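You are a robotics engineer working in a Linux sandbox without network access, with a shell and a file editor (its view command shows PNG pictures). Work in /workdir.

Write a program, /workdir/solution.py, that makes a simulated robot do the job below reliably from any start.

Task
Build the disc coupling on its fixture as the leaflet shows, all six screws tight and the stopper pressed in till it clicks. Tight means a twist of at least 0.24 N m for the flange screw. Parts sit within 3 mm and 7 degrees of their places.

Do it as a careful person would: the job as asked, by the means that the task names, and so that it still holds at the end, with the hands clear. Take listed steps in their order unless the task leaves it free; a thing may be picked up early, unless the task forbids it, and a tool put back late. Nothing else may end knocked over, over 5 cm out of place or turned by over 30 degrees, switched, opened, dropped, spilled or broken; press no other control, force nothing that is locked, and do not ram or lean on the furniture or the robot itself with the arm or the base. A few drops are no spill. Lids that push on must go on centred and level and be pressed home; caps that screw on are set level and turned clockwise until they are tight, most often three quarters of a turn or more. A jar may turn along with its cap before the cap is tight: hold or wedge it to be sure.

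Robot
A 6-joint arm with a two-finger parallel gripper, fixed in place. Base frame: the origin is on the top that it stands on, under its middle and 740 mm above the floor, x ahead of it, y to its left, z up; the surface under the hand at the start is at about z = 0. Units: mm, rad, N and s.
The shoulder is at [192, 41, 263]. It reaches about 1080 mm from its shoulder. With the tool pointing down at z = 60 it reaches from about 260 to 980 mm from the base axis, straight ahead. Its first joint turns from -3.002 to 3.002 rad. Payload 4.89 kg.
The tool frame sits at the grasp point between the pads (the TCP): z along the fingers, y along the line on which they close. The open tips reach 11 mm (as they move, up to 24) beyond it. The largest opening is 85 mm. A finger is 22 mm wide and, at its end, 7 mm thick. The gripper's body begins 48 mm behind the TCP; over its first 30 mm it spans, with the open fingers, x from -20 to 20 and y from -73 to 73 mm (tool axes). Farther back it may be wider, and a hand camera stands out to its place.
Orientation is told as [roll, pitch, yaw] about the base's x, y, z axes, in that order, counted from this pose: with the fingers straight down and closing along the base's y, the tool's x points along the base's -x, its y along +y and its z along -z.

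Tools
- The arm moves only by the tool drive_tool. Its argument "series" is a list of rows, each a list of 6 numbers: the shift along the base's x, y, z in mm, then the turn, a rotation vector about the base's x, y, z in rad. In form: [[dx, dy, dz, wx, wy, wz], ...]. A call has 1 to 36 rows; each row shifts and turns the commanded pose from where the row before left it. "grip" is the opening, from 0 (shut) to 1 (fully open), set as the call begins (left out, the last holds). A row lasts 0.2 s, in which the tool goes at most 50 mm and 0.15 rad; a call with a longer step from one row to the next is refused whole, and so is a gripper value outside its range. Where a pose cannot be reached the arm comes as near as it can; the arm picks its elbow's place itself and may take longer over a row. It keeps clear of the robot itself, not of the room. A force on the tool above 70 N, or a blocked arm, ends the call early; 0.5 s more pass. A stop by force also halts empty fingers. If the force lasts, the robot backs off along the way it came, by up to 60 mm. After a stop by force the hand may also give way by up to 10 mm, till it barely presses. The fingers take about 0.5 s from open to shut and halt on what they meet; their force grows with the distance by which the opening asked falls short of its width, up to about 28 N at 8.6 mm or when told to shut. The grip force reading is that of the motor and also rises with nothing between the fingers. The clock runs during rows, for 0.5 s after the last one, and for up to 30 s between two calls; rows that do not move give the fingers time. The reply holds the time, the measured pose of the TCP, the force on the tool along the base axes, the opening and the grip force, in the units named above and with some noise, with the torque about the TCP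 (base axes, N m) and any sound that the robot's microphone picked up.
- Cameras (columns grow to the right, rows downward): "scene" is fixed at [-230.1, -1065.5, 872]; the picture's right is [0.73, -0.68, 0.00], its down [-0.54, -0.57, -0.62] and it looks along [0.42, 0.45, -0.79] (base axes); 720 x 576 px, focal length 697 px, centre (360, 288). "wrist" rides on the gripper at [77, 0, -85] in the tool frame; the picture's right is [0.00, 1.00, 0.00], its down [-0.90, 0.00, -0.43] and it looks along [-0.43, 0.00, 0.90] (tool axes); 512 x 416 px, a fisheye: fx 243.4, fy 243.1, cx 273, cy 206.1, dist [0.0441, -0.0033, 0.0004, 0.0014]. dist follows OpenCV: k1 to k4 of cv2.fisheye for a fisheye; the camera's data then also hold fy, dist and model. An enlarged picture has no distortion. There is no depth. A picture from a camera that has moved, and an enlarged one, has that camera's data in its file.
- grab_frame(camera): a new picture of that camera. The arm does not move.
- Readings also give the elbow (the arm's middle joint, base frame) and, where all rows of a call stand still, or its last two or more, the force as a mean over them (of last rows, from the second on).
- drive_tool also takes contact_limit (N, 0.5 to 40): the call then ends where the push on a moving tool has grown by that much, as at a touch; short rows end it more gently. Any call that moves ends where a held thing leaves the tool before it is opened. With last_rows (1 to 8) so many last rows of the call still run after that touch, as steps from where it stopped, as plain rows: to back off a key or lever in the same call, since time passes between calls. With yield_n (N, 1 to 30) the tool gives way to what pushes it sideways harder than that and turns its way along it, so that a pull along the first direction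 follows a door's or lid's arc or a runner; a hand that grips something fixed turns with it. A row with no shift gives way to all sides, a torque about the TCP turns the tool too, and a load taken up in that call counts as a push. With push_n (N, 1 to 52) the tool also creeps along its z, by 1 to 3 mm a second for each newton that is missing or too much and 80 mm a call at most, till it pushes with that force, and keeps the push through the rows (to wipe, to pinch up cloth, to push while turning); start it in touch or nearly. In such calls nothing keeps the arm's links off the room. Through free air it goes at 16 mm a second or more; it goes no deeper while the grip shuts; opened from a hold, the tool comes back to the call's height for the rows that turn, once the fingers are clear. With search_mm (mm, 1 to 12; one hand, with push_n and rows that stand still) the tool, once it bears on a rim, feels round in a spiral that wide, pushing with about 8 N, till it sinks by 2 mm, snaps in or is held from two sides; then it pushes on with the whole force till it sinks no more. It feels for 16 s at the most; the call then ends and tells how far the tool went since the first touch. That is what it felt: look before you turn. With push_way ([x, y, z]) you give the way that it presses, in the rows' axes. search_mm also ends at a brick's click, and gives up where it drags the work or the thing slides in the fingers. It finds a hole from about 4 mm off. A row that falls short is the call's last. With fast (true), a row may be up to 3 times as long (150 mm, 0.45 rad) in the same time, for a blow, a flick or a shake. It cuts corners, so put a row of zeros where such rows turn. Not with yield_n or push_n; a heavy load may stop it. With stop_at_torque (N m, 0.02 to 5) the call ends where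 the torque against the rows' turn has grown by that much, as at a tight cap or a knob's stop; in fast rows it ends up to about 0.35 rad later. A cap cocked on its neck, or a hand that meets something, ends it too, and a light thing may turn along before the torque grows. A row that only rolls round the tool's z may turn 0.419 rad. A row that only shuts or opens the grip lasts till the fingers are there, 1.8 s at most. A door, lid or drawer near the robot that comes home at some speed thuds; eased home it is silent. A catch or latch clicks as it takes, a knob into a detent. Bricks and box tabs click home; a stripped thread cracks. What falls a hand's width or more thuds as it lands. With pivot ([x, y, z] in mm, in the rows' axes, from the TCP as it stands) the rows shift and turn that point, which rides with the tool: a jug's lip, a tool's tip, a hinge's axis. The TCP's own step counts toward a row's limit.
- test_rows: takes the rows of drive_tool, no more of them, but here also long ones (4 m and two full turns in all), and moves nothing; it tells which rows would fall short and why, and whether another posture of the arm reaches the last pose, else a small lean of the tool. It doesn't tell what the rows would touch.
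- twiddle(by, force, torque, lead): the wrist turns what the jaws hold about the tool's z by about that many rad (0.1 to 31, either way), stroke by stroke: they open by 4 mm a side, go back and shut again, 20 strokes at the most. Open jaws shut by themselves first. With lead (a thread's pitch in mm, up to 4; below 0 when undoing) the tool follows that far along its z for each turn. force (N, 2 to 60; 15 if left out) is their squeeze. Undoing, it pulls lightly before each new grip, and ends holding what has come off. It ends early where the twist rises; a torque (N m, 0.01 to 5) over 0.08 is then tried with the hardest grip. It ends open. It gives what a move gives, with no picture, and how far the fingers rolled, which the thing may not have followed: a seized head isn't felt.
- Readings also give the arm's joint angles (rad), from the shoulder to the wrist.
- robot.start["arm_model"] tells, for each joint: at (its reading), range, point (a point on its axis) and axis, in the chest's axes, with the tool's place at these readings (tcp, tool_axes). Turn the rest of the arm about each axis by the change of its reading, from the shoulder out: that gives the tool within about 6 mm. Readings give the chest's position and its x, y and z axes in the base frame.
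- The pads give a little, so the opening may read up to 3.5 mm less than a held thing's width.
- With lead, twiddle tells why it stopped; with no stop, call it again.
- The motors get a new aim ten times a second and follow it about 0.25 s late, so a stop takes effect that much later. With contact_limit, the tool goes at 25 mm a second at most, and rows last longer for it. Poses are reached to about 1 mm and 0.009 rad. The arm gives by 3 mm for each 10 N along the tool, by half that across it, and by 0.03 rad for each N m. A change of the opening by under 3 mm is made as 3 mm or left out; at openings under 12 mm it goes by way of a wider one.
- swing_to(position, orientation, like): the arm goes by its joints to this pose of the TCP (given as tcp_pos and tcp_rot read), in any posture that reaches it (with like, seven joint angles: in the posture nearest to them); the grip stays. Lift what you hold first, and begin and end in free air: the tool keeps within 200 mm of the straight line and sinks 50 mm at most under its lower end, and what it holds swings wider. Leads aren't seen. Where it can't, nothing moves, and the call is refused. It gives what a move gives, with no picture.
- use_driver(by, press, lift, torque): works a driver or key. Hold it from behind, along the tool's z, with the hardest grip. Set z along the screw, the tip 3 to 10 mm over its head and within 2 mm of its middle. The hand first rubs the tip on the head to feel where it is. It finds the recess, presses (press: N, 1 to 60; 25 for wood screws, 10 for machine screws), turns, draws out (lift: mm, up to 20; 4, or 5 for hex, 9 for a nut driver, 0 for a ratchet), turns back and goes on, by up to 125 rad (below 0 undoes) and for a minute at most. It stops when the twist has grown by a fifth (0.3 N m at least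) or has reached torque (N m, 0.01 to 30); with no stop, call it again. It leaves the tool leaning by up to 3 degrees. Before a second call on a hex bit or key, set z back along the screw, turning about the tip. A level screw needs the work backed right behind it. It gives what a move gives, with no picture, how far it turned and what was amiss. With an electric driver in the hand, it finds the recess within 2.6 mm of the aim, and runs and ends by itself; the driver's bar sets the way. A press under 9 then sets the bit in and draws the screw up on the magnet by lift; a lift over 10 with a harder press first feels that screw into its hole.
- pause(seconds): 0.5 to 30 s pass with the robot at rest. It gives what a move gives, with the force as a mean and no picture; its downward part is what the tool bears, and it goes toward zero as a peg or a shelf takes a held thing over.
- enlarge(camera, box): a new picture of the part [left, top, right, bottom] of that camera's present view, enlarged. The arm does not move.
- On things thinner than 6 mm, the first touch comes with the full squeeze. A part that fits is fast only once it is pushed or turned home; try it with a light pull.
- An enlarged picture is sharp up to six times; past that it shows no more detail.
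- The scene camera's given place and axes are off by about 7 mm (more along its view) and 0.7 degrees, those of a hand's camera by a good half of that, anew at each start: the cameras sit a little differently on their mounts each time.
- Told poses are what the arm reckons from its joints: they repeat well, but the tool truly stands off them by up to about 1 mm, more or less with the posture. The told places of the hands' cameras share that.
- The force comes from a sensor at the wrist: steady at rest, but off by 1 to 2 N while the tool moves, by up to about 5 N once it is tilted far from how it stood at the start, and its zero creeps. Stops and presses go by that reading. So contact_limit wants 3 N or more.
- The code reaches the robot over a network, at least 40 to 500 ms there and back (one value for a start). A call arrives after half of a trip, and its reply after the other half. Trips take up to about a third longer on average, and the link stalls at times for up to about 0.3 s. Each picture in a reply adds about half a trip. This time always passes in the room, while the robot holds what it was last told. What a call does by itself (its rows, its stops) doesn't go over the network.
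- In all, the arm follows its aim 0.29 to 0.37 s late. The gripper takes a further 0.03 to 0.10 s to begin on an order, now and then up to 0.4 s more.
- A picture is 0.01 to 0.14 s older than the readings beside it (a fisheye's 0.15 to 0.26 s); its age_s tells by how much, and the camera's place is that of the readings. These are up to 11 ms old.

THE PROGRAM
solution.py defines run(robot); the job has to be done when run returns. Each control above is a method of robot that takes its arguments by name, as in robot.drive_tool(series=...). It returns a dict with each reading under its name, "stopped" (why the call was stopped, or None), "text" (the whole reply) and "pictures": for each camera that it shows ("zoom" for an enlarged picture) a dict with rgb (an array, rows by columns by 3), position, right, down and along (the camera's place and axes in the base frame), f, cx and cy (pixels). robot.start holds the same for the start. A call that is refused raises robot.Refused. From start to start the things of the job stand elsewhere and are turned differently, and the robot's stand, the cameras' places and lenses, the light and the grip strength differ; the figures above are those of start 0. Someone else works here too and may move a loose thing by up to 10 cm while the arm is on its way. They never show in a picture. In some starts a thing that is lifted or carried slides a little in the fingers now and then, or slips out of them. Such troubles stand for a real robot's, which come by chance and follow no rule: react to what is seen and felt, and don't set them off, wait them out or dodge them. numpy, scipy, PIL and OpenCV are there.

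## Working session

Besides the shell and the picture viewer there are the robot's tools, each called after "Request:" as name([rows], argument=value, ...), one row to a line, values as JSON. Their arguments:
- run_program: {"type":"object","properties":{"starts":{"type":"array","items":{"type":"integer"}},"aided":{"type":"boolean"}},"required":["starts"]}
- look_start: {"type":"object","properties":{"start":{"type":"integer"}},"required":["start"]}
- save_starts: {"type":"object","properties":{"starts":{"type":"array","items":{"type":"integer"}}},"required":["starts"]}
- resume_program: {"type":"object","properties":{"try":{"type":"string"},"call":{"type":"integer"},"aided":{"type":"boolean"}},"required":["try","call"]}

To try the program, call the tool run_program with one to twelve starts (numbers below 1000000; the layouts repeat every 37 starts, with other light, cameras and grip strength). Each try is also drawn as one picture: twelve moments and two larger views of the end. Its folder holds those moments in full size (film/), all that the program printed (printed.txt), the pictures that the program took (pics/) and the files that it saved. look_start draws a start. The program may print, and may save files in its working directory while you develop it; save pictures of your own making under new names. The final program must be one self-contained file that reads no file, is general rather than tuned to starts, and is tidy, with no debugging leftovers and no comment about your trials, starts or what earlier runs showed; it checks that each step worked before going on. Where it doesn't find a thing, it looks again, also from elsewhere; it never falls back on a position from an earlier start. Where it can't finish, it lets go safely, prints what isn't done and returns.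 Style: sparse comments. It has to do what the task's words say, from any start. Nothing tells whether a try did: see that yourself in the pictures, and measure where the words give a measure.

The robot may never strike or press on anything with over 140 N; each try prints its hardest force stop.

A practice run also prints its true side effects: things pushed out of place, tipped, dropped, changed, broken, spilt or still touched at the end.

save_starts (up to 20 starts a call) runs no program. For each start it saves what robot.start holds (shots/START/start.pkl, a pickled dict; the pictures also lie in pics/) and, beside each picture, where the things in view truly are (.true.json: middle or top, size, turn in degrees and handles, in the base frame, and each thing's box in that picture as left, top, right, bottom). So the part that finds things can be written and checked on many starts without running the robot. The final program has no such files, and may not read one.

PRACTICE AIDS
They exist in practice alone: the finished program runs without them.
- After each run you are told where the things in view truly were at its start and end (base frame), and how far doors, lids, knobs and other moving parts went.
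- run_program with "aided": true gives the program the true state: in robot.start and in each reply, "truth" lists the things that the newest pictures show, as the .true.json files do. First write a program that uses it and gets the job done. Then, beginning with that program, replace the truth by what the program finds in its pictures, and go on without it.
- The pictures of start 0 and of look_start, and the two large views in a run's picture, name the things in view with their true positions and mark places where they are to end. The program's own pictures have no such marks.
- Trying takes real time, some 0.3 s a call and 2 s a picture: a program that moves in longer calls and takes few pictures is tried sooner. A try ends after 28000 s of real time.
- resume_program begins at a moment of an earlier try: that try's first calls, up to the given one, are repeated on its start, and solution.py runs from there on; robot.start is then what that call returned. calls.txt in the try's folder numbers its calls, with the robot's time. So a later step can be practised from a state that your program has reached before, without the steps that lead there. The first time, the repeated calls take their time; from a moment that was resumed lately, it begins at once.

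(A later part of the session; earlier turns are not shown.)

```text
180 850 every row is in reach
350 450 would fall short: row 8, 9, 10, 11, 12, 13, 14, 15, 16, 17, 18, 19, 20, 21 (row 8: the arm would meet the robot's body; short by 4.0 mm and 0.017 rad; no clear posture reaches the last pose from here; it does with the tool turned by [0.017, -0.262, 0.0] rad about the base axes)
350 550 would fall short: row 11, 12, 13, 14, 15, 16, 17, 18, 19, 20, 21 (row 11: the arm would meet the robot's body; short by 26.0 mm and 0.052 rad; another posture of the arm reaches the last pose)
350 650 would fall short: row 9, 10, 11, 12, 13, 14, 15, 16, 17, 18, 19, 20, 21 (row 9: the arm would meet the robot's body; short by 8.0 mm and 0.017 rad; another posture of the arm reaches the last pose)
350 750 would fall short: row 12, 13, 14, 15, 16, 17, 18, 19, 20, 21 (row 12: the arm would meet the robot's body; short by 39.0 mm and 0.052 rad; no clear posture reaches the last pose from here)
350 850 every row is in reach
real 101.66536021232605

start 13: the program ran to its end; ended at 58 s after 79 calls; force stops 0; side effects: none; picture: runs/018_start13/film.png
truly, at the start (base frame, mm): thick lobed hub middle [100.0, -400.0, 16.0], turned -41.0 degrees; flex disc middle [364.0, -556.0, 6.0], turned -152.0 degrees; thin lobed hub middle [332.0, -386.0, 16.0], turned 26.0 degrees; spacer bush middle [430.0, -816.0, 8.0], turned 11.0 degrees; spacer bush middle [117.0, -839.0, 8.0], turned -146.0 degrees; spacer bush middle [441.0, -725.0, 8.0], turned -37.0 degrees; spacer bush middle [199.0, -440.0, 8.0], turned 24.0 degrees; spacer bush middle [157.0, -726.0, 8.0], turned -124.0 degrees; spacer bush middle [206.0, -646.0, 8.0], turned 121.0 degrees; flange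 screw middle [160.0, -521.0, 7.0], turned -158.0 degrees; flange screw middle [137.0, -654.0, 7.0], turned -138.0 degrees; flange screw middle [239.0, -727.0, 7.0], turned -28.0 degrees; flange screw middle [239.0, -473.0, 11.0], turned 98.0 degrees; flange screw middle [155.0, -599.0, 7.0], turned -101.0 degrees; flange screw middle [307.0, -662.0, 7.0], turned 15.0 degrees; bore stopper middle [233.0, -777.0, 9.0], turned 89.0 degrees
truly, at the end (base frame, mm): thick lobed hub middle [100.0, -400.0, 16.0], turned -41.0 degrees; flex disc middle [364.0, -556.0, 6.0], turned -152.0 degrees; thin lobed hub middle [332.0, -386.0, 16.0], turned 26.0 degrees; spacer bush middle [430.0, -816.0, 8.0], turned 11.0 degrees; spacer bush middle [117.0, -839.0, 8.0], turned -146.0 degrees; spacer bush middle [441.0, -725.0, 8.0], turned -37.0 degrees; spacer bush middle [199.0, -440.0, 8.0], turned 24.0 degrees; spacer bush middle [157.0, -726.0, 8.0], turned -124.0 degrees; spacer bush middle [206.0, -646.0, 8.0], turned 121.0 degrees; flange screw middle [160.0, -521.0, 7.0], turned -158.0 degrees; flange screw middle [137.0, -654.0, 7.0], turned -138.0 degrees; flange screw middle [239.0, -727.0, 7.0], turned -28.0 degrees; flange screw middle [239.0, -473.0, 11.0], turned 98.0 degrees; flange screw middle [155.0, -599.0, 7.0], turned -101.0 degrees; flange screw middle [307.0, -662.0, 7.0], turned 15.0 degrees; bore stopper middle [233.0, -777.0, 9.0], turned 89.0 degrees
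 11.0 mm and 0.017 rad; no clear posture reaches the last pose from here; it does with the tool turned by [-0.349, -0.384, 0.0] rad about the base axes)
30 650 would fall short: row 13, 14, 15, 16, 17, 18, 19, 20, 21 (row 13: the arm would meet the robot's body; short by 23.0 mm and 0.035 rad; no clear posture reaches the last pose from here; it does with the tool turned by [0.524, 0.035, 0.0] rad about the base axes)
30 750 every row is in reach
30 850 every row is in reach
180 450 would fall short: row 10, 11, 12, 13, 14, 15, 16, 17, 18, 19, 20, 21 (row 10: the arm would meet the robot's body; short by 25.0 mm and 0.052 rad; no clear posture reaches the last pose from here; it does with the tool turned by [0.017, -0.262, 0.0] rad about the base axes)
180 550 would fall short: row 9, 10, 11, 12, 13, 14, 15, 16, 17, 18, 19, 20, 21 (row 9: the arm would meet the robot's body; short by 18.0 mm and 0.035 rad; no clear posture reaches the last pose from here; it does with the tool turned by [-0.349, -0.384, 0.0] rad about the base axes)
180 650 would fall short: row 10, 11, 12, 13, 14, 15, 16, 17, 18, 19, 20, 21 (row 10: the arm would meet the robot's body; short by 12.0 mm and 0.017 rad; no clear posture reaches the last pose from here)
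180 750 would fall short: row 13, 14, 15, 16, 17, 18, 19, 20, 21 (row 13: the arm would meet the robot's body; short by 33.0 mm and 0.052 rad; no clear posture reaches the last pose from here; it does with the tool turned by [0.192, -0.175, 0.0] rad about the base axes)
180 850 every row is in reach
350 450 would fall short: row 8, 9, 10, 11, 12, 13, 14, 15, 16, 17, 18, 19, 20, 21 (row 8: the arm would meet the robot's body; short by 4.0 mm and 0.017 rad; no clear posture reaches the last pose from here; it does with the tool turned by [0.017, -0.262, 0.0] rad about the base axes)
350 550 would fall short: row 11, 12, 13, 14, 15, 16, 17, 18, 19, 20, 21 (row 11: the arm would meet the robot's body; short by 26.0 mm and 0.052 rad; another posture of the arm reaches the last pose)
350 650 would fall short: row 9, 10, 11, 12, 13, 14, 15, 16, 17, 18, 19, 20, 21 (row 9: the arm would meet the robot's body; short by 8.0 mm and 0.017 rad; another posture of the arm reaches the last pose)
350 750 would fall short: row 12, 13, 14, 15, 16, 17, 18, 19, 20, 21 (row 12: the arm would meet the robot's body; short by 39.0 mm and 0.052 rad; no clear posture reaches the last pose from here)
350 850 every row is in reach
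real 104.07419919967651

start 15: the program ran to its end; ended at 50 s after 79 calls; force stops 0; side effects: none; picture: runs/018_start15/film.png
truly, at the start (base frame, mm): thick lobed hub middle [209.0, -492.0, 16.0], turned 174.0 degrees; flex disc middle [415.0, -650.0, 6.0], turned 88.0 degrees; thin lobed hub middle [388.0, -422.0, 16.0], turned 20.0 degrees; spacer bush middle [286.0, -546.0, 8.0], turned -178.0 degrees; spacer bush middle [434.0, -917.0, 8.0], turned 56.0 degrees; spacer bush middle [202.0, -925.0, 8.0], turned 167.0 degrees; spacer bush middle [191.0, -648.0, 8.0], turned -113.0 degrees; spacer bush middle [97.0, -607.0, 8.0], turned -43.0 degrees; spacer bush middle [140.0, -898.0, 8.0], turned 109.0 degrees; flange screw middle [376.0, -573.0, 7.0], turned -38.0 degrees; flange screw middle [287.0, -817.0, 7.0], turned 138.0 degrees; flange screw middle [441.0, -534.0, 7.0], turned 23.0 degrees; flange screw middle [434.0, -735.0, 7.0], turned 118.0 degrees; flange screw middle [82.0, -713.0, 7.0], turned -70.0 degrees; flange screw middle [232.0, -805.0, 7.0], turned -147.0 degrees; bore stopper middle [281.0, -751.0, 9.0], turned 152.0 degrees
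truly, at the end (base frame, mm): thick lobed hub middle [209.0, -492.0, 16.0], turned 174.0 degrees; flex disc middle [415.0, -650.0, 6.0], turned 88.0 degrees; thin lobed hub middle [388.0, -422.0, 16.0], turned 20.0 degrees; spacer bush middle [286.0, -546.0, 8.0], turned -178.0 degrees; spacer bush middle [434.0, -917.0, 8.0], turned 56.0 degrees; spacer bush middle [202.0, -925.0, 8.0], turned 167.0 degrees; spacer bush middle [191.0, -648.0, 8.0], turned -113.0 degrees; spacer bush middle [97.0, -607.0, 8.0], turned -43.0 degrees; spacer bush middle [140.0, -898.0, 8.0], turned 109.0 degrees; flange screw middle [376.0, -573.0, 7.0], turned -38.0 degrees; flange screw middle [287.0, -817.0, 7.0], turned 138.0 degrees; flange screw middle [441.0, -534.0, 7.0], turned 23.0 degrees; flange screw middle [434.0, -735.0, 7.0], turned 118.0 degrees; flange screw middle [82.0, -713.0, 7.0], turned -70.0 degrees; flange screw middle [232.0, -805.0, 7.0], turned -147.0 degrees; bore stopper middle [281.0, -751.0, 9.0], turned 152.0 degrees
t by 11.0 mm and 0.017 rad; no clear posture reaches the last pose from here; it does with the tool turned by [-0.349, -0.384, 0.0] rad about the base axes)
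30 650 would fall short: row 13, 14, 15, 16, 17, 18, 19, 20, 21 (row 13: the arm would meet the robot's body; short by 23.0 mm and 0.035 rad; no clear posture reaches the last pose from here; it does with the tool turned by [0.524, 0.035, 0.0] rad about the base axes)
30 750 every row is in reach
30 850 every row is in reach
180 450 would fall short: row 10, 11, 12, 13, 14, 15, 16, 17, 18, 19, 20, 21 (row 10: the arm would meet the robot's body; short by 24.0 mm and 0.052 rad; no clear posture reaches the last pose from here; it does with the tool turned by [0.017, -0.262, 0.0] rad about the base axes)
180 550 would fall short: row 9, 10, 11, 12, 13, 14, 15, 16, 17, 18, 19, 20, 21 (row 9: the arm would meet the robot's body; short by 18.0 mm and 0.035 rad; no clear posture reaches the last pose from here; it does with the tool turned by [-0.349, -0.384, 0.0] rad about the base axes)
180 650 would fall short: row 10, 11, 12, 13, 14, 15, 16, 17, 18, 19, 20, 21 (row 10: the arm would meet the robot's body; short by 11.0 mm and 0.017 rad; no clear posture reaches the last pose from here)
180 750 would fall short: row 13, 14, 15, 16, 17, 18, 19, 20, 21 (row 13: the arm would meet the robot's body; short by 32.0 mm and 0.035 rad; no clear posture reaches the last pose from here; it does with the tool turned by [0.192, -0.175, 0.0] rad about the base axes)
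180 850 every row is in reach
350 450 would fall short: row 9, 10, 11, 12, 13, 14, 15, 16, 17, 18, 19, 20, 21 (row 9: the arm would meet the robot's body; short by 25.0 mm and 0.052 rad; no clear posture reaches the last pose from here; it does with the tool turned by [0.017, -0.262, 0.0] rad about the base axes)
350 550 would fall short: row 11, 12, 13, 14, 15, 16, 17, 18, 19, 20, 21 (row 11: the arm would meet the robot's body; short by 26.0 mm and 0.052 rad; another posture of the arm reaches the last pose)
350 650 would fall short: row 9, 10, 11, 12, 13, 14, 15, 16, 17, 18, 19, 20, 21 (row 9: the arm would meet the robot's body; short by 8.0 mm and 0.017 rad; another posture of the arm reaches the last pose)
350 750 would fall short: row 12, 13, 14, 15, 16, 17, 18, 19, 20, 21 (row 12: the arm would meet the robot's body; short by 39.0 mm and 0.052 rad; no clear posture reaches the last pose from here)
350 850 every row is in reach
real 88.8522412776947

start 16: the program ran to its end; ended at 49 s after 64 calls; force stops 0; side effects: none; picture: runs/018_start16/film.png
truly, at the start (base frame, mm): thick lobed hub middle [426.0, -110.0, 16.0], turned -44.0 degrees; flex disc middle [614.0, -100.0, 6.0], turned -81.0 degrees; thin lobed hub middle [501.0, -4.0, 16.0], turned 167.0 degrees; spacer bush middle [297.0, -203.0, 8.0], turned -7.0 degrees; spacer bush middle [528.0, -251.0, 8.0], turned 81.0 degrees; spacer bush middle [655.0, -400.0, 8.0], turned 97.0 degrees; spacer bush middle [435.0, -215.0, 8.0], turned -4.0 degrees; spacer bush middle [372.0, -227.0, 8.0], turned 1.0 degrees; spacer bush middle [499.0, -218.0, 8.0], turned 137.0 degrees; flange screw middle [759.0, -120.0, 7.0], turned 37.0 degrees; flange screw middle [848.0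, -197.0, 7.0], turned 78.0 degrees; flange screw middle [714.0, -329.0, 7.0], turned -63.0 degrees; flange screw middle [572.0, 72.0, 7.0], turned -7.0 degrees; flange screw middle [676.0, -48.0, 7.0], turned 153.0 degrees; flange screw middle [619.0, -263.0, 7.0], turned 97.0 degrees; bore stopper middle [566.0, -291.0, 9.0], turned -166.0 degrees
truly, at the end (base frame, mm): thick lobed hub middle [426.0, -110.0, 16.0], turned -44.0 degrees; flex disc middle [614.0, -100.0, 6.0], turned -81.0 degrees; thin lobed hub middle [501.0, -4.0, 16.0], turned 167.0 degrees; spacer bush middle [297.0, -203.0, 8.0], turned -7.0 degrees; spacer bush middle [528.0, -251.0, 8.0], turned 81.0 degrees; spacer bush middle [655.0, -400.0, 8.0], turned 97.0 degrees; spacer bush middle [435.0, -215.0, 8.0], turned -4.0 degrees; spacer bush middle [372.0, -227.0, 8.0], turned 1.0 degrees; spacer bush middle [499.0, -218.0, 8.0], turned 137.0 degrees; flange screw middle [759.0, -120.0, 7.0], turned 37.0 degrees; flange screw middle [848.0, -197.0, 7.0], turned 78.0 degrees; flange screw middle [714.0, -329.0, 7.0], turned -63.0 degrees; flange screw middle [572.0, 72.0, 7.0], turned -7.0 degrees; flange screw middle [676.0, -48.0, 7.0], turned 153.0 degrees; flange screw middle [619.0, -263.0, 7.0], turned 97.0 degrees; bore stopper middle [566.0, -291.0, 9.0], turned -166.0 degrees
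#2 view 0 True t 3.6 [508.5, -160.8, 355.1] [-0.002, 0.002, -0.342] F [0.3, 0.6, 0.6] T [-0.09, 0.06, -0.01] w 85.2 0.0  dt1.2 mean force: [0.04, -0.41, 0.39]
#16 view 1 True t 17.5 [817.3, -242.7, 354.6] [0.004, -0.004, -0.313] F [-0.5, 0.9, 0.1] T [-0.14, -0.06, 0.0] w 84.8 0.0  dt1.5 mean force: [0.29, 0.49, 0.48]
#24 view 2 True t 22.9 [771.8, 6.7, 355.1] [0.005, -0.002, 0.012] F [0.2, 0.3, -0.2] T [-0.03, 0.03, -0.01] w 84.8 0.1  dt1.4 mean force: [0.19, 0.65, 0.07]
#32 view 3 True t 28.4 [552.3, 89.7, 355.3] [-0.004, 0.003, 0.181] F [0.5, -0.1, 0.2] T [0.03, 0.07, -0.01] w 84.8 0.1  dt1.4 mean force: [-0.44, 0.27, -0.23]
#40 view 4 True t 34.0 [514.2, -145.0, 355.2] [0.0, 0.0, -0.31] F [-0.4, 1.0, -0.3] T [-0.13, -0.04, 0.0] w 84.8 0.1  dt1.2 mean force: [-0.17, 0.04, -0.08]
#48 view 5 True t 39.4 [408.3, -358.6, 355.6] [0.005, 0.0, -0.801] F [0.3, 0.9, 0.2] T [-0.11, 0.06, -0.01] w 84.8 0.1  dt1.3 mean force: [-0.26, -0.24, 0.25]
#56 view 6 True t 44.8 [636.3, -418.5, 355.2] [-0.003, 0.004, -0.632] F [0.2, 0.5, -0.3] T [-0.06, 0.03, 0.0] w 84.8 0.1  dt0.9 mean force: [0.92, 0.22, 0.44]
real 95.13156151771545

start 20: the program ran to its end; ended at 29 s after 79 calls; force stops 0; side effects: none; picture: runs/018_start20/film.png
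truly, at the start (base frame, mm): thick lobed hub middle [210.0, -491.0, 16.0], turned 67.0 degrees; flex disc middle [321.0, -629.0, 6.0], turned -91.0 degrees; thin lobed hub middle [347.0, -446.0, 16.0], turned 106.0 degrees; spacer bush middle [233.0, -757.0, 8.0], turned -36.0 degrees; spacer bush middle [72.0, -741.0, 8.0], turned 73.0 degrees; spacer bush middle [392.0, -774.0, 8.0], turned 86.0 degrees; spacer bush middle [99.0, -597.0, 8.0], turned 133.0 degrees; spacer bush middle [391.0, -821.0, 8.0], turned 155.0 degrees; spacer bush middle [94.0, -821.0, 8.0], turned 116.0 degrees; flange screw middle [34.0, -885.0, 7.0], turned 173.0 degrees; flange screw middle [140.0, -793.0, 7.0], turned -179.0 degrees; flange screw middle [340.0, -536.0, 7.0], turned 50.0 degrees; flange screw middle [331.0, -703.0, 7.0], turned -164.0 degrees; flange screw middle [54.0, -970.0, 7.0], turned -173.0 degrees; flange screw middle [150.0, -639.0, 10.0], turned 156.0 degrees; bore stopper middle [325.0, -965.0, 9.0], turned -70.0 degrees
truly, at the end (base frame, mm): thick lobed hub middle [210.0, -491.0, 16.0], turned 67.0 degrees; flex disc middle [321.0, -629.0, 6.0], turned -91.0 degrees; thin lobed hub middle [347.0, -446.0, 16.0], turned 106.0 degrees; spacer bush middle [233.0, -757.0, 8.0], turned -36.0 degrees; spacer bush middle [72.0, -741.0, 8.0], turned 73.0 degrees; spacer bush middle [392.0, -774.0, 8.0], turned 86.0 degrees; spacer bush middle [99.0, -597.0, 8.0], turned 133.0 degrees; spacer bush middle [391.0, -821.0, 8.0], turned 155.0 degrees; spacer bush middle [94.0, -821.0, 8.0], turned 116.0 degrees; flange screw middle [34.0, -885.0, 7.0], turned 173.0 degrees; flange screw middle [140.0, -793.0, 7.0], turned -179.0 degrees; flange screw middle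 [340.0, -536.0, 7.0], turned 50.0 degrees; flange screw middle [331.0, -703.0, 7.0], turned -164.0 degrees; flange screw middle [54.0, -970.0, 7.0], turned -173.0 degrees; flange screw middle [150.0, -639.0, 10.0], turned 156.0 degrees; bore stopper middle [325.0, -965.0, 9.0], turned -70.0 degrees
 by 10.0 mm and 0.017 rad; no clear posture reaches the last pose from here; it does with the tool turned by [-0.349, -0.384, 0.0] rad about the base axes)
30 650 would fall short: row 13, 14, 15, 16, 17, 18, 19, 20, 21 (row 13: the arm would meet the robot's body; short by 22.0 mm and 0.035 rad; no clear posture reaches the last pose from here; it does with the tool turned by [0.524, 0.035, 0.0] rad about the base axes)
30 750 every row is in reach
30 850 every row is in reach
180 450 would fall short: row 10, 11, 12, 13, 14, 15, 16, 17, 18, 19, 20, 21 (row 10: the arm would meet the robot's body; short by 24.0 mm and 0.052 rad; no clear posture reaches the last pose from here; it does with the tool turned by [0.017, -0.262, 0.0] rad about the base axes)
180 550 would fall short: row 9, 10, 11, 12, 13, 14, 15, 16, 17, 18, 19, 20, 21 (row 9: the arm would meet the robot's body; short by 18.0 mm and 0.035 rad; no clear posture reaches the last pose from here; it does with the tool turned by [-0.349, -0.384, 0.0] rad about the base axes)
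180 650 would fall short: row 10, 11, 12, 13, 14, 15, 16, 17, 18, 19, 20, 21 (row 10: the arm would meet the robot's body; short by 11.0 mm and 0.017 rad; no clear posture reaches the last pose from here)
180 750 would fall short: row 13, 14, 15, 16, 17, 18, 19, 20, 21 (row 13: the arm would meet the robot's body; short by 32.0 mm and 0.035 rad; no clear posture reaches the last pose from here; it does with the tool turned by [0.192, -0.175, 0.0] rad about the base axes)
180 850 every row is in reach
350 450 would fall short: row 9, 10, 11, 12, 13, 14, 15, 16, 17, 18, 19, 20, 21 (row 9: the arm would meet the robot's body; short by 25.0 mm and 0.052 rad; no clear posture reaches the last pose from here; it does with the tool turned by [0.017, -0.262, 0.0] rad about the base axes)
350 550 would fall short: row 11, 12, 13, 14, 15, 16, 17, 18, 19, 20, 21 (row 11: the arm would meet the robot's body; short by 26.0 mm and 0.052 rad; another posture of the arm reaches the last pose)
350 650 would fall short: row 9, 10, 11, 12, 13, 14, 15, 16, 17, 18, 19, 20, 21 (row 9: the arm would meet the robot's body; short by 8.0 mm and 0.017 rad; another posture of the arm reaches the last pose)
350 750 would fall short: row 12, 13, 14, 15, 16, 17, 18, 19, 20, 21 (row 12: the arm would meet the robot's body; short by 38.0 mm and 0.052 rad; no clear posture reaches the last pose from here)
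350 850 every row is in reach
real 77.73123860359192

start 23: the program ran to its end; ended at 32 s after 79 calls; force stops 0; side effects: none; picture: runs/018_start23/film.png
truly, at the start (base frame, mm): thick lobed hub middle [91.0, -385.0, 16.0], turned -147.0 degrees; flex disc middle [354.0, -553.0, 7.0], turned 91.0 degrees; thin lobed hub middle [401.0, -306.0, 16.0], turned 32.0 degrees; spacer bush middle [186.0, -794.0, 8.0], turned -101.0 degrees; spacer bush middle [119.0, -539.0, 8.0], turned -87.0 degrees; spacer bush middle [114.0, -668.0, 8.0], turned -60.0 degrees; spacer bush middle [262.0, -428.0, 8.0], turned -95.0 degrees; spacer bush middle [195.0, -617.0, 8.0], turned -17.0 degrees; spacer bush middle [138.0, -499.0, 8.0], turned 81.0 degrees; flange screw middle [244.0, -659.0, 7.0], turned 166.0 degrees; flange screw middle [436.0, -617.0, 7.0], turned 16.0 degrees; flange screw middle [388.0, -822.0, 7.0], turned 135.0 degrees; flange screw middle [218.0, -469.0, 7.0], turned 99.0 degrees; flange screw middle [233.0, -928.0, 7.0], turned -82.0 degrees; flange screw middle [173.0, -552.0, 7.0], turned 111.0 degrees; bore stopper middle [49.0, -639.0, 9.0], turned -56.0 degrees
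truly, at the end (base frame, mm): thick lobed hub middle [91.0, -385.0, 16.0], turned -147.0 degrees; flex disc middle [354.0, -553.0, 7.0], turned 91.0 degrees; spacer bush middle [186.0, -794.0, 8.0], turned -101.0 degrees; spacer bush middle [119.0, -539.0, 8.0], turned -87.0 degrees; spacer bush middle [114.0, -668.0, 8.0], turned -60.0 degrees; spacer bush middle [262.0, -428.0, 8.0], turned -95.0 degrees; spacer bush middle [195.0, -617.0, 8.0], turned -17.0 degrees; spacer bush middle [138.0, -499.0, 8.0], turned 81.0 degrees; flange screw middle [244.0, -659.0, 7.0], turned 166.0 degrees; flange screw middle [436.0, -617.0, 7.0], turned 16.0 degrees; flange screw middle [388.0, -822.0, 7.0], turned 135.0 degrees; flange screw middle [218.0, -469.0, 7.0], turned 99.0 degrees; flange screw middle [233.0, -928.0, 7.0], turned -82.0 degrees; flange screw middle [173.0, -552.0, 7.0], turned 111.0 degrees; bore stopper middle [49.0, -639.0, 9.0], turned -56.0 degrees; red hex key middle [320.0, -853.0, 60.0], turned -112.0 degrees
y 11.0 mm and 0.017 rad; no clear posture reaches the last pose from here; it does with the tool turned by [-0.349, -0.384, 0.0] rad about the base axes)
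30 650 would fall short: row 13, 14, 15, 16, 17, 18, 19, 20, 21 (row 13: the arm would meet the robot's body; short by 24.0 mm and 0.035 rad; no clear posture reaches the last pose from here; it does with the tool turned by [0.524, 0.035, 0.0] rad about the base axes)
30 750 every row is in reach
30 850 every row is in reach
180 450 would fall short: row 10, 11, 12, 13, 14, 15, 16, 17, 18, 19, 20, 21 (row 10: the arm would meet the robot's body; short by 25.0 mm and 0.052 rad; no clear posture reaches the last pose from here; it does with the tool turned by [0.017, -0.262, 0.0] rad about the base axes)
180 550 would fall short: row 9, 10, 11, 12, 13, 14, 15, 16, 17, 18, 19, 20, 21 (row 9: the arm would meet the robot's body; short by 17.0 mm and 0.035 rad; no clear posture reaches the last pose from here; it does with the tool turned by [-0.349, -0.384, 0.0] rad about the base axes)
180 650 would fall short: row 10, 11, 12, 13, 14, 15, 16, 17, 18, 19, 20, 21 (row 10: the arm would meet the robot's body; short by 12.0 mm and 0.017 rad; no clear posture reaches the last pose from here)
180 750 would fall short: row 13, 14, 15, 16, 17, 18, 19, 20, 21 (row 13: the arm would meet the robot's body; short by 33.0 mm and 0.052 rad; no clear posture reaches the last pose from here; it does with the tool turned by [0.192, -0.175, 0.0] rad about the base axes)
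180 850 every row is in reach
350 450 would fall short: row 8, 9, 10, 11, 12, 13, 14, 15, 16, 17, 18, 19, 20, 21 (row 8: the arm would meet the robot's body; short by 4.0 mm and 0.017 rad; no clear posture reaches the last pose from here; it does with the tool turned by [0.017, -0.262, 0.0] rad about the base axes)
350 550 would fall short: row 11, 12, 13, 14, 15, 16, 17, 18, 19, 20, 21 (row 11: the arm would meet the robot's body; short by 26.0 mm and 0.052 rad; another posture of the arm reaches the last pose)
350 650 would fall short: row 9, 10, 11, 12, 13, 14, 15, 16, 17, 18, 19, 20, 21 (row 9: the arm would meet the robot's body; short by 8.0 mm and 0.017 rad; another posture of the arm reaches the last pose)
350 750 would fall short: row 12, 13, 14, 15, 16, 17, 18, 19, 20, 21 (row 12: the arm would meet the robot's body; short by 39.0 mm and 0.052 rad; no clear posture reaches the last pose from here)
350 850 every row is in reach
real 89.45732927322388

start 27: the program ran to its end; ended at 29 s after 79 calls; force stops 0; side effects: none; picture: runs/018_start27/film.png
truly, at the start (base frame, mm): thick lobed hub middle [231.0, -468.0, 16.0], turned -84.0 degrees; flex disc middle [397.0, -470.0, 6.0], turned 141.0 degrees; thin lobed hub middle [139.0, -720.0, 16.0], turned -100.0 degrees; spacer bush middle [61.0, -832.0, 8.0], turned -71.0 degrees; spacer bush middle [450.0, -649.0, 8.0], turned -177.0 degrees; spacer bush middle [162.0, -839.0, 8.0], turned -116.0 degrees; spacer bush middle [229.0, -880.0, 8.0], turned -20.0 degrees; spacer bush middle [35.0, -547.0, 8.0], turned 88.0 degrees; spacer bush middle [65.0, -911.0, 8.0], turned -162.0 degrees; flange screw middle [83.0, -621.0, 7.0], turned -126.0 degrees; flange screw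 middle [154.0, -610.0, 7.0], turned -167.0 degrees; flange screw middle [298.0, -780.0, 7.0], turned -57.0 degrees; flange screw middle [398.0, -649.0, 7.0], turned 1.0 degrees; flange screw middle [367.0, -703.0, 7.0], turned -54.0 degrees; flange screw middle [249.0, -786.0, 7.0], turned -10.0 degrees; bore stopper middle [325.0, -962.0, 9.0], turned 139.0 degrees
truly, at the end (base frame, mm): thick lobed hub middle [231.0, -468.0, 16.0], turned -84.0 degrees; flex disc middle [397.0, -470.0, 6.0], turned 141.0 degrees; thin lobed hub middle [139.0, -720.0, 16.0], turned -100.0 degrees; spacer bush middle [61.0, -832.0, 8.0], turned -71.0 degrees; spacer bush middle [450.0, -649.0, 8.0], turned -177.0 degrees; spacer bush middle [162.0, -839.0, 8.0], turned -116.0 degrees; spacer bush middle [229.0, -880.0, 8.0], turned -20.0 degrees; spacer bush middle [35.0, -547.0, 8.0], turned 88.0 degrees; spacer bush middle [65.0, -911.0, 8.0], turned -162.0 degrees; flange screw middle [83.0, -621.0, 7.0], turned -126.0 degrees; flange screw middle [154.0, -610.0, 7.0], turned -167.0 degrees; flange screw middle [298.0, -780.0, 7.0], turned -57.0 degrees; flange screw middle [398.0, -649.0, 7.0], turned 1.0 degrees; flange screw middle [367.0, -703.0, 7.0], turned -54.0 degrees; flange screw middle [249.0, -786.0, 7.0], turned -10.0 degrees; bore stopper middle [325.0, -962.0, 9.0], turned 139.0 degrees
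 by 10.0 mm and 0.017 rad; no clear posture reaches the last pose from here; it does with the tool turned by [-0.349, -0.384, 0.0] rad about the base axes)
30 650 would fall short: row 13, 14, 15, 16, 17, 18, 19, 20, 21 (row 13: the arm would meet the robot's body; short by 22.0 mm and 0.035 rad; no clear posture reaches the last pose from here; it does with the tool turned by [0.524, 0.035, 0.0] rad about the base axes)
30 750 every row is in reach
30 850 every row is in reach
180 450 would fall short: row 10, 11, 12, 13, 14, 15, 16, 17, 18, 19, 20, 21 (row 10: the arm would meet the robot's body; short by 24.0 mm and 0.052 rad; no clear posture reaches the last pose from here; it does with the tool turned by [0.017, -0.262, 0.0] rad about the base axes)
180 550 would fall short: row 9, 10, 11, 12, 13, 14, 15, 16, 17, 18, 19, 20, 21 (row 9: the arm would meet the robot's body; short by 17.0 mm and 0.035 rad; no clear posture reaches the last pose from here; it does with the tool turned by [-0.349, -0.384, 0.0] rad about the base axes)
180 650 would fall short: row 10, 11, 12, 13, 14, 15, 16, 17, 18, 19, 20, 21 (row 10: the arm would meet the robot's body; short by 11.0 mm and 0.017 rad; no clear posture reaches the last pose from here)
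180 750 would fall short: row 13, 14, 15, 16, 17, 18, 19, 20, 21 (row 13: the arm would meet the robot's body; short by 30.0 mm and 0.035 rad; no clear posture reaches the last pose from here; it does with the tool turned by [0.192, -0.175, 0.0] rad about the base axes)
180 850 every row is in reach
350 450 would fall short: row 9, 10, 11, 12, 13, 14, 15, 16, 17, 18, 19, 20, 21 (row 9: the arm would meet the robot's body; short by 25.0 mm and 0.052 rad; no clear posture reaches the last pose from here; it does with the tool turned by [0.017, -0.262, 0.0] rad about the base axes)
350 550 would fall short: row 11, 12, 13, 14, 15, 16, 17, 18, 19, 20, 21 (row 11: the arm would meet the robot's body; short by 26.0 mm and 0.052 rad; another posture of the arm reaches the last pose)
350 650 would fall short: row 9, 10, 11, 12, 13, 14, 15, 16, 17, 18, 19, 20, 21 (row 9: the arm would meet the robot's body; short by 7.0 mm and 0.017 rad; another posture of the arm reaches the last pose)
350 750 would fall short: row 12, 13, 14, 15, 16, 17, 18, 19, 20, 21 (row 12: the arm would meet the robot's body; short by 37.0 mm and 0.052 rad; no clear posture reaches the last pose from here)
350 850 every row is in reach
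real 81.18920660018921

start 28: the program ran to its end; ended at 34 s after 64 calls; force stops 0; side effects: none; picture: runs/018_start28/film.png
truly, at the start (base frame, mm): thick lobed hub middle [402.0, -235.0, 16.0], turned -135.0 degrees; flex disc middle [644.0, -157.0, 6.0], turned -49.0 degrees; thin lobed hub middle [485.0, -128.0, 16.0], turned -98.0 degrees; spacer bush middle [693.0, -244.0, 8.0], turned -40.0 degrees; spacer bush middle [720.0, -282.0, 8.0], turned 79.0 degrees; spacer bush middle [730.0, -411.0, 8.0], turned -32.0 degrees; spacer bush middle [546.0, -543.0, 8.0], turned -156.0 degrees; spacer bush middle [820.0, -539.0, 8.0], turned 141.0 degrees; spacer bush middle [827.0, -484.0, 8.0], turned -50.0 degrees; flange screw middle [686.0, -433.0, 7.0], turned -166.0 degrees; flange screw middle [477.0, -328.0, 7.0], turned -148.0 degrees; flange screw middle [768.0, -445.0, 7.0], turned -121.0 degrees; flange screw middle [632.0, -462.0, 7.0], turned -157.0 degrees; flange screw middle [574.0, -577.0, 7.0], turned -98.0 degrees; flange screw middle [739.0, -332.0, 24.0], turned -48.0 degrees; bore stopper middle [885.0, -321.0, 9.0], turned 76.0 degrees
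truly, at the end (base frame, mm): thick lobed hub middle [402.0, -235.0, 16.0], turned -135.0 degrees; flex disc middle [644.0, -157.0, 6.0], turned -49.0 degrees; thin lobed hub middle [485.0, -128.0, 16.0], turned -98.0 degrees; spacer bush middle [693.0, -244.0, 8.0], turned -40.0 degrees; spacer bush middle [720.0, -282.0, 8.0], turned 79.0 degrees; spacer bush middle [730.0, -411.0, 8.0], turned -32.0 degrees; spacer bush middle [546.0, -543.0, 8.0], turned -156.0 degrees; spacer bush middle [820.0, -539.0, 8.0], turned 141.0 degrees; spacer bush middle [827.0, -484.0, 8.0], turned -50.0 degrees; flange screw middle [686.0, -433.0, 7.0], turned -166.0 degrees; flange screw middle [477.0, -328.0, 7.0], turned -148.0 degrees; flange screw middle [768.0, -445.0, 7.0], turned -121.0 degrees; flange screw middle [632.0, -462.0, 7.0], turned -157.0 degrees; flange screw middle [574.0, -577.0, 7.0], turned -98.0 degrees; flange screw middle [739.0, -332.0, 24.0], turned -48.0 degrees; bore stopper middle [885.0, -321.0, 9.0], turned 76.0 degrees
#2 view 0 True t 3.0 [560.8, -293.7, 355.1] [-0.003, 0.0, -0.529] F [0.2, 0.5, 0.7] T [-0.07, 0.04, 0.0] w 85.2 0.1  dt1.0 mean force: [0.03, 0.11, 0.8]
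#16 view 1 True t 13.7 [810.6, -453.8, 369.4] [0.002, -0.166, -0.539] F [0.0, 0.3, -0.6] T [-0.06, 0.04, -0.02] w 84.8 0.0  dt1.3 mean force: [0.06, -0.02, 0.03]
#24 view 2 True t 17.5 [864.2, -233.4, 357.8] [0.0, -0.033, -0.286] F [-0.8, 0.1, 0.2] T [-0.01, -0.09, -0.01] w 84.8 0.0  dt1.3 mean force: [-0.52, 0.41, 0.34]
#32 view 3 True t 21.1 [681.1, -109.7, 355.2] [-0.002, -0.002, -0.173] F [0.5, -1.0, -0.1] T [0.12, 0.08, 0.01] w 84.8 0.0  dt1.1 mean force: [-0.43, -0.39, -0.04]
#40 view 4 True t 25.0 [469.8, -247.1, 355.2] [0.0, -0.002, -0.545] F [0.6, -0.1, -0.1] T [-0.01, 0.1, -0.01] w 84.8 0.0  dt1.2 mean force: [-0.44, -0.6, -0.1]
#48 view 5 True t 28.8 [446.1, -498.5, 355.2] [0.003, -0.004, -0.911] F [-0.3, -0.1, 0.5] T [0.01, -0.03, 0.02] w 84.8 0.0  dt1.3 mean force: [-0.37, -0.56, 0.65]
#56 view 6 True t 32.4 [641.8, -603.1, 358.1] [0.0, -0.035, -0.804] F [-0.6, -0.2, 0.5] T [0.04, -0.08, 0.01] w 84.8 0.1  dt1.2 mean force: [-0.08, -0.03, 0.84]
real 90.61341595649719

start 29: the program ran to its end; ended at 52 s after 64 calls; force stops 0; side effects: none; picture: runs/018_start29/film.png
truly, at the start (base frame, mm): thick lobed hub middle [352.0, 464.0, 16.0], turned 30.0 degrees; flex disc middle [150.0, 683.0, 6.0], turned -7.0 degrees; thin lobed hub middle [77.0, 398.0, 16.0], turned 170.0 degrees; spacer bush middle [126.0, 573.0, 8.0], turned -90.0 degrees; spacer bush middle [437.0, 621.0, 8.0], turned 64.0 degrees; spacer bush middle [440.0, 741.0, 8.0], turned -146.0 degrees; spacer bush middle [250.0, 871.0, 8.0], turned 110.0 degrees; spacer bush middle [354.0, 696.0, 8.0], turned -55.0 degrees; spacer bush middle [507.0, 678.0, 8.0], turned -93.0 degrees; flange screw middle [149.0, 540.0, 7.0], turned 86.0 degrees; flange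 screw middle [49.0, 643.0, 7.0], turned 31.0 degrees; flange screw middle [205.0, 838.0, 7.0], turned 119.0 degrees; flange screw middle [262.0, 555.0, 12.0], turned 1.0 degrees; flange screw middle [468.0, 782.0, 7.0], turned 119.0 degrees; flange screw middle [478.0, 571.0, 7.0], turned -127.0 degrees; bore stopper middle [498.0, 858.0, 9.0], turned -3.0 degrees
truly, at the end (base frame, mm): thick lobed hub middle [352.0, 464.0, 16.0], turned 30.0 degrees; flex disc middle [150.0, 683.0, 6.0], turned -7.0 degrees; thin lobed hub middle [77.0, 398.0, 16.0], turned 170.0 degrees; spacer bush middle [126.0, 573.0, 8.0], turned -90.0 degrees; spacer bush middle [437.0, 621.0, 8.0], turned 64.0 degrees; spacer bush middle [440.0, 741.0, 8.0], turned -146.0 degrees; spacer bush middle [250.0, 871.0, 8.0], turned 110.0 degrees; spacer bush middle [354.0, 696.0, 8.0], turned -55.0 degrees; spacer bush middle [507.0, 678.0, 8.0], turned -93.0 degrees; flange screw middle [149.0, 540.0, 7.0], turned 86.0 degrees; flange screw middle [49.0, 643.0, 7.0], turned 31.0 degrees; flange screw middle [205.0, 838.0, 7.0], turned 119.0 degrees; flange screw middle [262.0, 555.0, 12.0], turned 1.0 degrees; flange screw middle [468.0, 782.0, 7.0], turned 119.0 degrees; flange screw middle [478.0, 571.0, 7.0], turned -127.0 degrees; bore stopper middle [498.0, 858.0, 9.0], turned -3.0 degrees
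#2 view 0 True t 4.4 [388.8, 677.7, 355.1] [0.005, 0.0, 1.114] F [-0.5, 0.4, -0.1] T [-0.09, -0.09, 0.01] w 85.2 0.1  dt1.9 mean force: [0.01, 0.66, 0.21]
#16 view 1 True t 18.4 [340.7, 818.9, 368.7] [0.0, -0.169, 1.239] F [-0.4, 0.8, -0.6] T [-0.12, -0.1, -0.03] w 84.8 0.1  dt1.4 mean force: [-0.6, 1.2, 0.22]
#24 view 2 True t 24.4 [115.0, 825.7, 358.2] [-0.002, -0.035, 1.508] F [-0.4, 0.1, -0.4] T [-0.01, -0.07, 0.0] w 84.8 0.0  dt1.4 mean force: [-0.78, -0.04, -0.16]
#32 view 3 True t 30.3 [32.5, 620.1, 355.5] [0.0, 0.002, 1.615] F [-0.4, 0.5, 0.0] T [-0.08, -0.05, 0.0] w 84.8 0.1  dt1.4 mean force: [0.0, -0.32, -0.46]
#40 view 4 True t 36.2 [214.6, 451.0, 355.2] [-0.002, 0.0, 1.241] F [0.0, 0.2, 0.2] T [-0.05, -0.02, 0.0] w 84.8 0.1  dt1.4 mean force: [0.27, -0.34, -0.27]
#48 view 5 True t 42.3 [463.1, 472.9, 355.2] [0.0, -0.002, 0.867] F [-0.5, 0.2, -0.2] T [-0.06, -0.08, 0.0] w 84.8 0.1  dt1.4 mean force: [0.73, 0.51, 0.25]
#56 view 6 True t 48.3 [523.5, 685.4, 357.2] [-0.004, -0.037, 0.978] F [-0.3, 0.5, 0.5] T [-0.09, -0.05, -0.02] w 84.8 0.1  dt1.5 mean force: [-0.58, 0.94, 0.72]
real 91.05950856208801

start 30: the program ran to its end; ended at 58 s after 64 calls; force stops 0; side effects: none; picture: runs/018_start30/film.png
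truly, at the start (base frame, mm): thick lobed hub middle [361.0, -204.0, 16.0], turned -142.0 degrees; flex disc middle [717.0, -231.0, 6.0], turned -38.0 degrees; thin lobed hub middle [580.0, -108.0, 16.0], turned -10.0 degrees; spacer bush middle [913.0, -360.0, 8.0], turned 25.0 degrees; spacer bush middle [490.0, -229.0, 8.0], turned 54.0 degrees; spacer bush middle [758.0, -523.0, 8.0], turned 62.0 degrees; spacer bush middle [545.0, -255.0, 8.0], turned 11.0 degrees; spacer bush middle [430.0, -262.0, 8.0], turned -59.0 degrees; spacer bush middle [853.0, -614.0, 8.0], turned 172.0 degrees; flange screw middle [686.0, -351.0, 7.0], turned 142.0 degrees; flange screw middle [764.0, -425.0, 7.0], turned -47.0 degrees; flange screw middle [814.0, -254.0, 7.0], turned 16.0 degrees; flange screw middle [683.0, -653.0, 7.0], turned -135.0 degrees; flange screw middle [717.0, -566.0, 7.0], turned -164.0 degrees; flange screw middle [561.0, -348.0, 11.0], turned -70.0 degrees; bore stopper middle [649.0, -503.0, 9.0], turned 61.0 degrees
truly, at the end (base frame, mm): thick lobed hub middle [361.0, -204.0, 16.0], turned -142.0 degrees; flex disc middle [717.0, -231.0, 6.0], turned -38.0 degrees; thin lobed hub middle [580.0, -108.0, 16.0], turned -10.0 degrees; spacer bush middle [913.0, -360.0, 8.0], turned 25.0 degrees; spacer bush middle [490.0, -229.0, 8.0], turned 54.0 degrees; spacer bush middle [758.0, -523.0, 8.0], turned 62.0 degrees; spacer bush middle [545.0, -255.0, 8.0], turned 11.0 degrees; spacer bush middle [430.0, -262.0, 8.0], turned -59.0 degrees; spacer bush middle [853.0, -614.0, 8.0], turned 172.0 degrees; flange screw middle [686.0, -351.0, 7.0], turned 142.0 degrees; flange screw middle [764.0, -425.0, 7.0], turned -47.0 degrees; flange screw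 middle [814.0, -254.0, 7.0], turned 16.0 degrees; flange screw middle [683.0, -653.0, 7.0], turned -135.0 degrees; flange screw middle [717.0, -566.0, 7.0], turned -164.0 degrees; flange screw middle [561.0, -348.0, 11.0], turned -70.0 degrees; bore stopper middle [649.0, -503.0, 9.0], turned 61.0 degrees
#2 view 0 True t 5.3 [668.5, -456.1, 354.9] [0.005, 0.002, -0.641] F [0.1, 0.1, -0.3] T [-0.03, 0.04, 0.02] w 85.2 0.0  dt2.1 mean force: [0.11, -0.16, -0.06]
#16 view 1 True t 20.3 [789.2, -480.4, 372.3] [0.002, -0.201, -0.588] F [-1.0, 0.1, -0.1] T [-0.04, -0.16, 0.01] w 85.2 0.0  dt1.1 mean force: [-0.04, -0.1, 0.18]
#24 view 2 True t 27.0 [862.1, -270.1, 358.1] [-0.005, -0.033, -0.328] F [-0.6, -0.4, -0.3] T [0.04, -0.09, 0.0] w 85.2 0.0  dt1.5 mean force: [-0.39, 0.21, -0.17]
#32 view 3 True t 33.4 [683.7, -140.2, 355.6] [0.0, -0.009, -0.22] F [-0.1, -0.8, -0.4] T [0.13, -0.03, 0.01] w 85.2 0.1  dt1.3 mean force: [-0.69, -0.25, -0.86]
#40 view 4 True t 40.0 [467.2, -268.1, 355.1] [-0.005, -0.004, -0.585] F [0.0, -0.2, -0.3] T [0.04, -0.01, 0.01] w 85.2 0.1  dt1.2 mean force: [-0.76, -0.56, -0.37]
#48 view 5 True t 46.6 [434.4, -518.5, 355.1] [-0.002, 0.0, -0.942] F [-0.3, -0.1, -0.5] T [0.01, -0.04, 0.01] w 85.2 0.0  dt1.0 mean force: [-0.11, -0.61, -0.47]
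#56 view 6 True t 53.1 [625.0, -630.7, 357.7] [0.0, -0.035, -0.837] F [-0.2, 0.0, -0.1] T [-0.04, -0.04, 0.01] w 85.2 0.1  dt1.3 mean force: [0.07, 0.18, 0.49]
real 98.91840076446533
```

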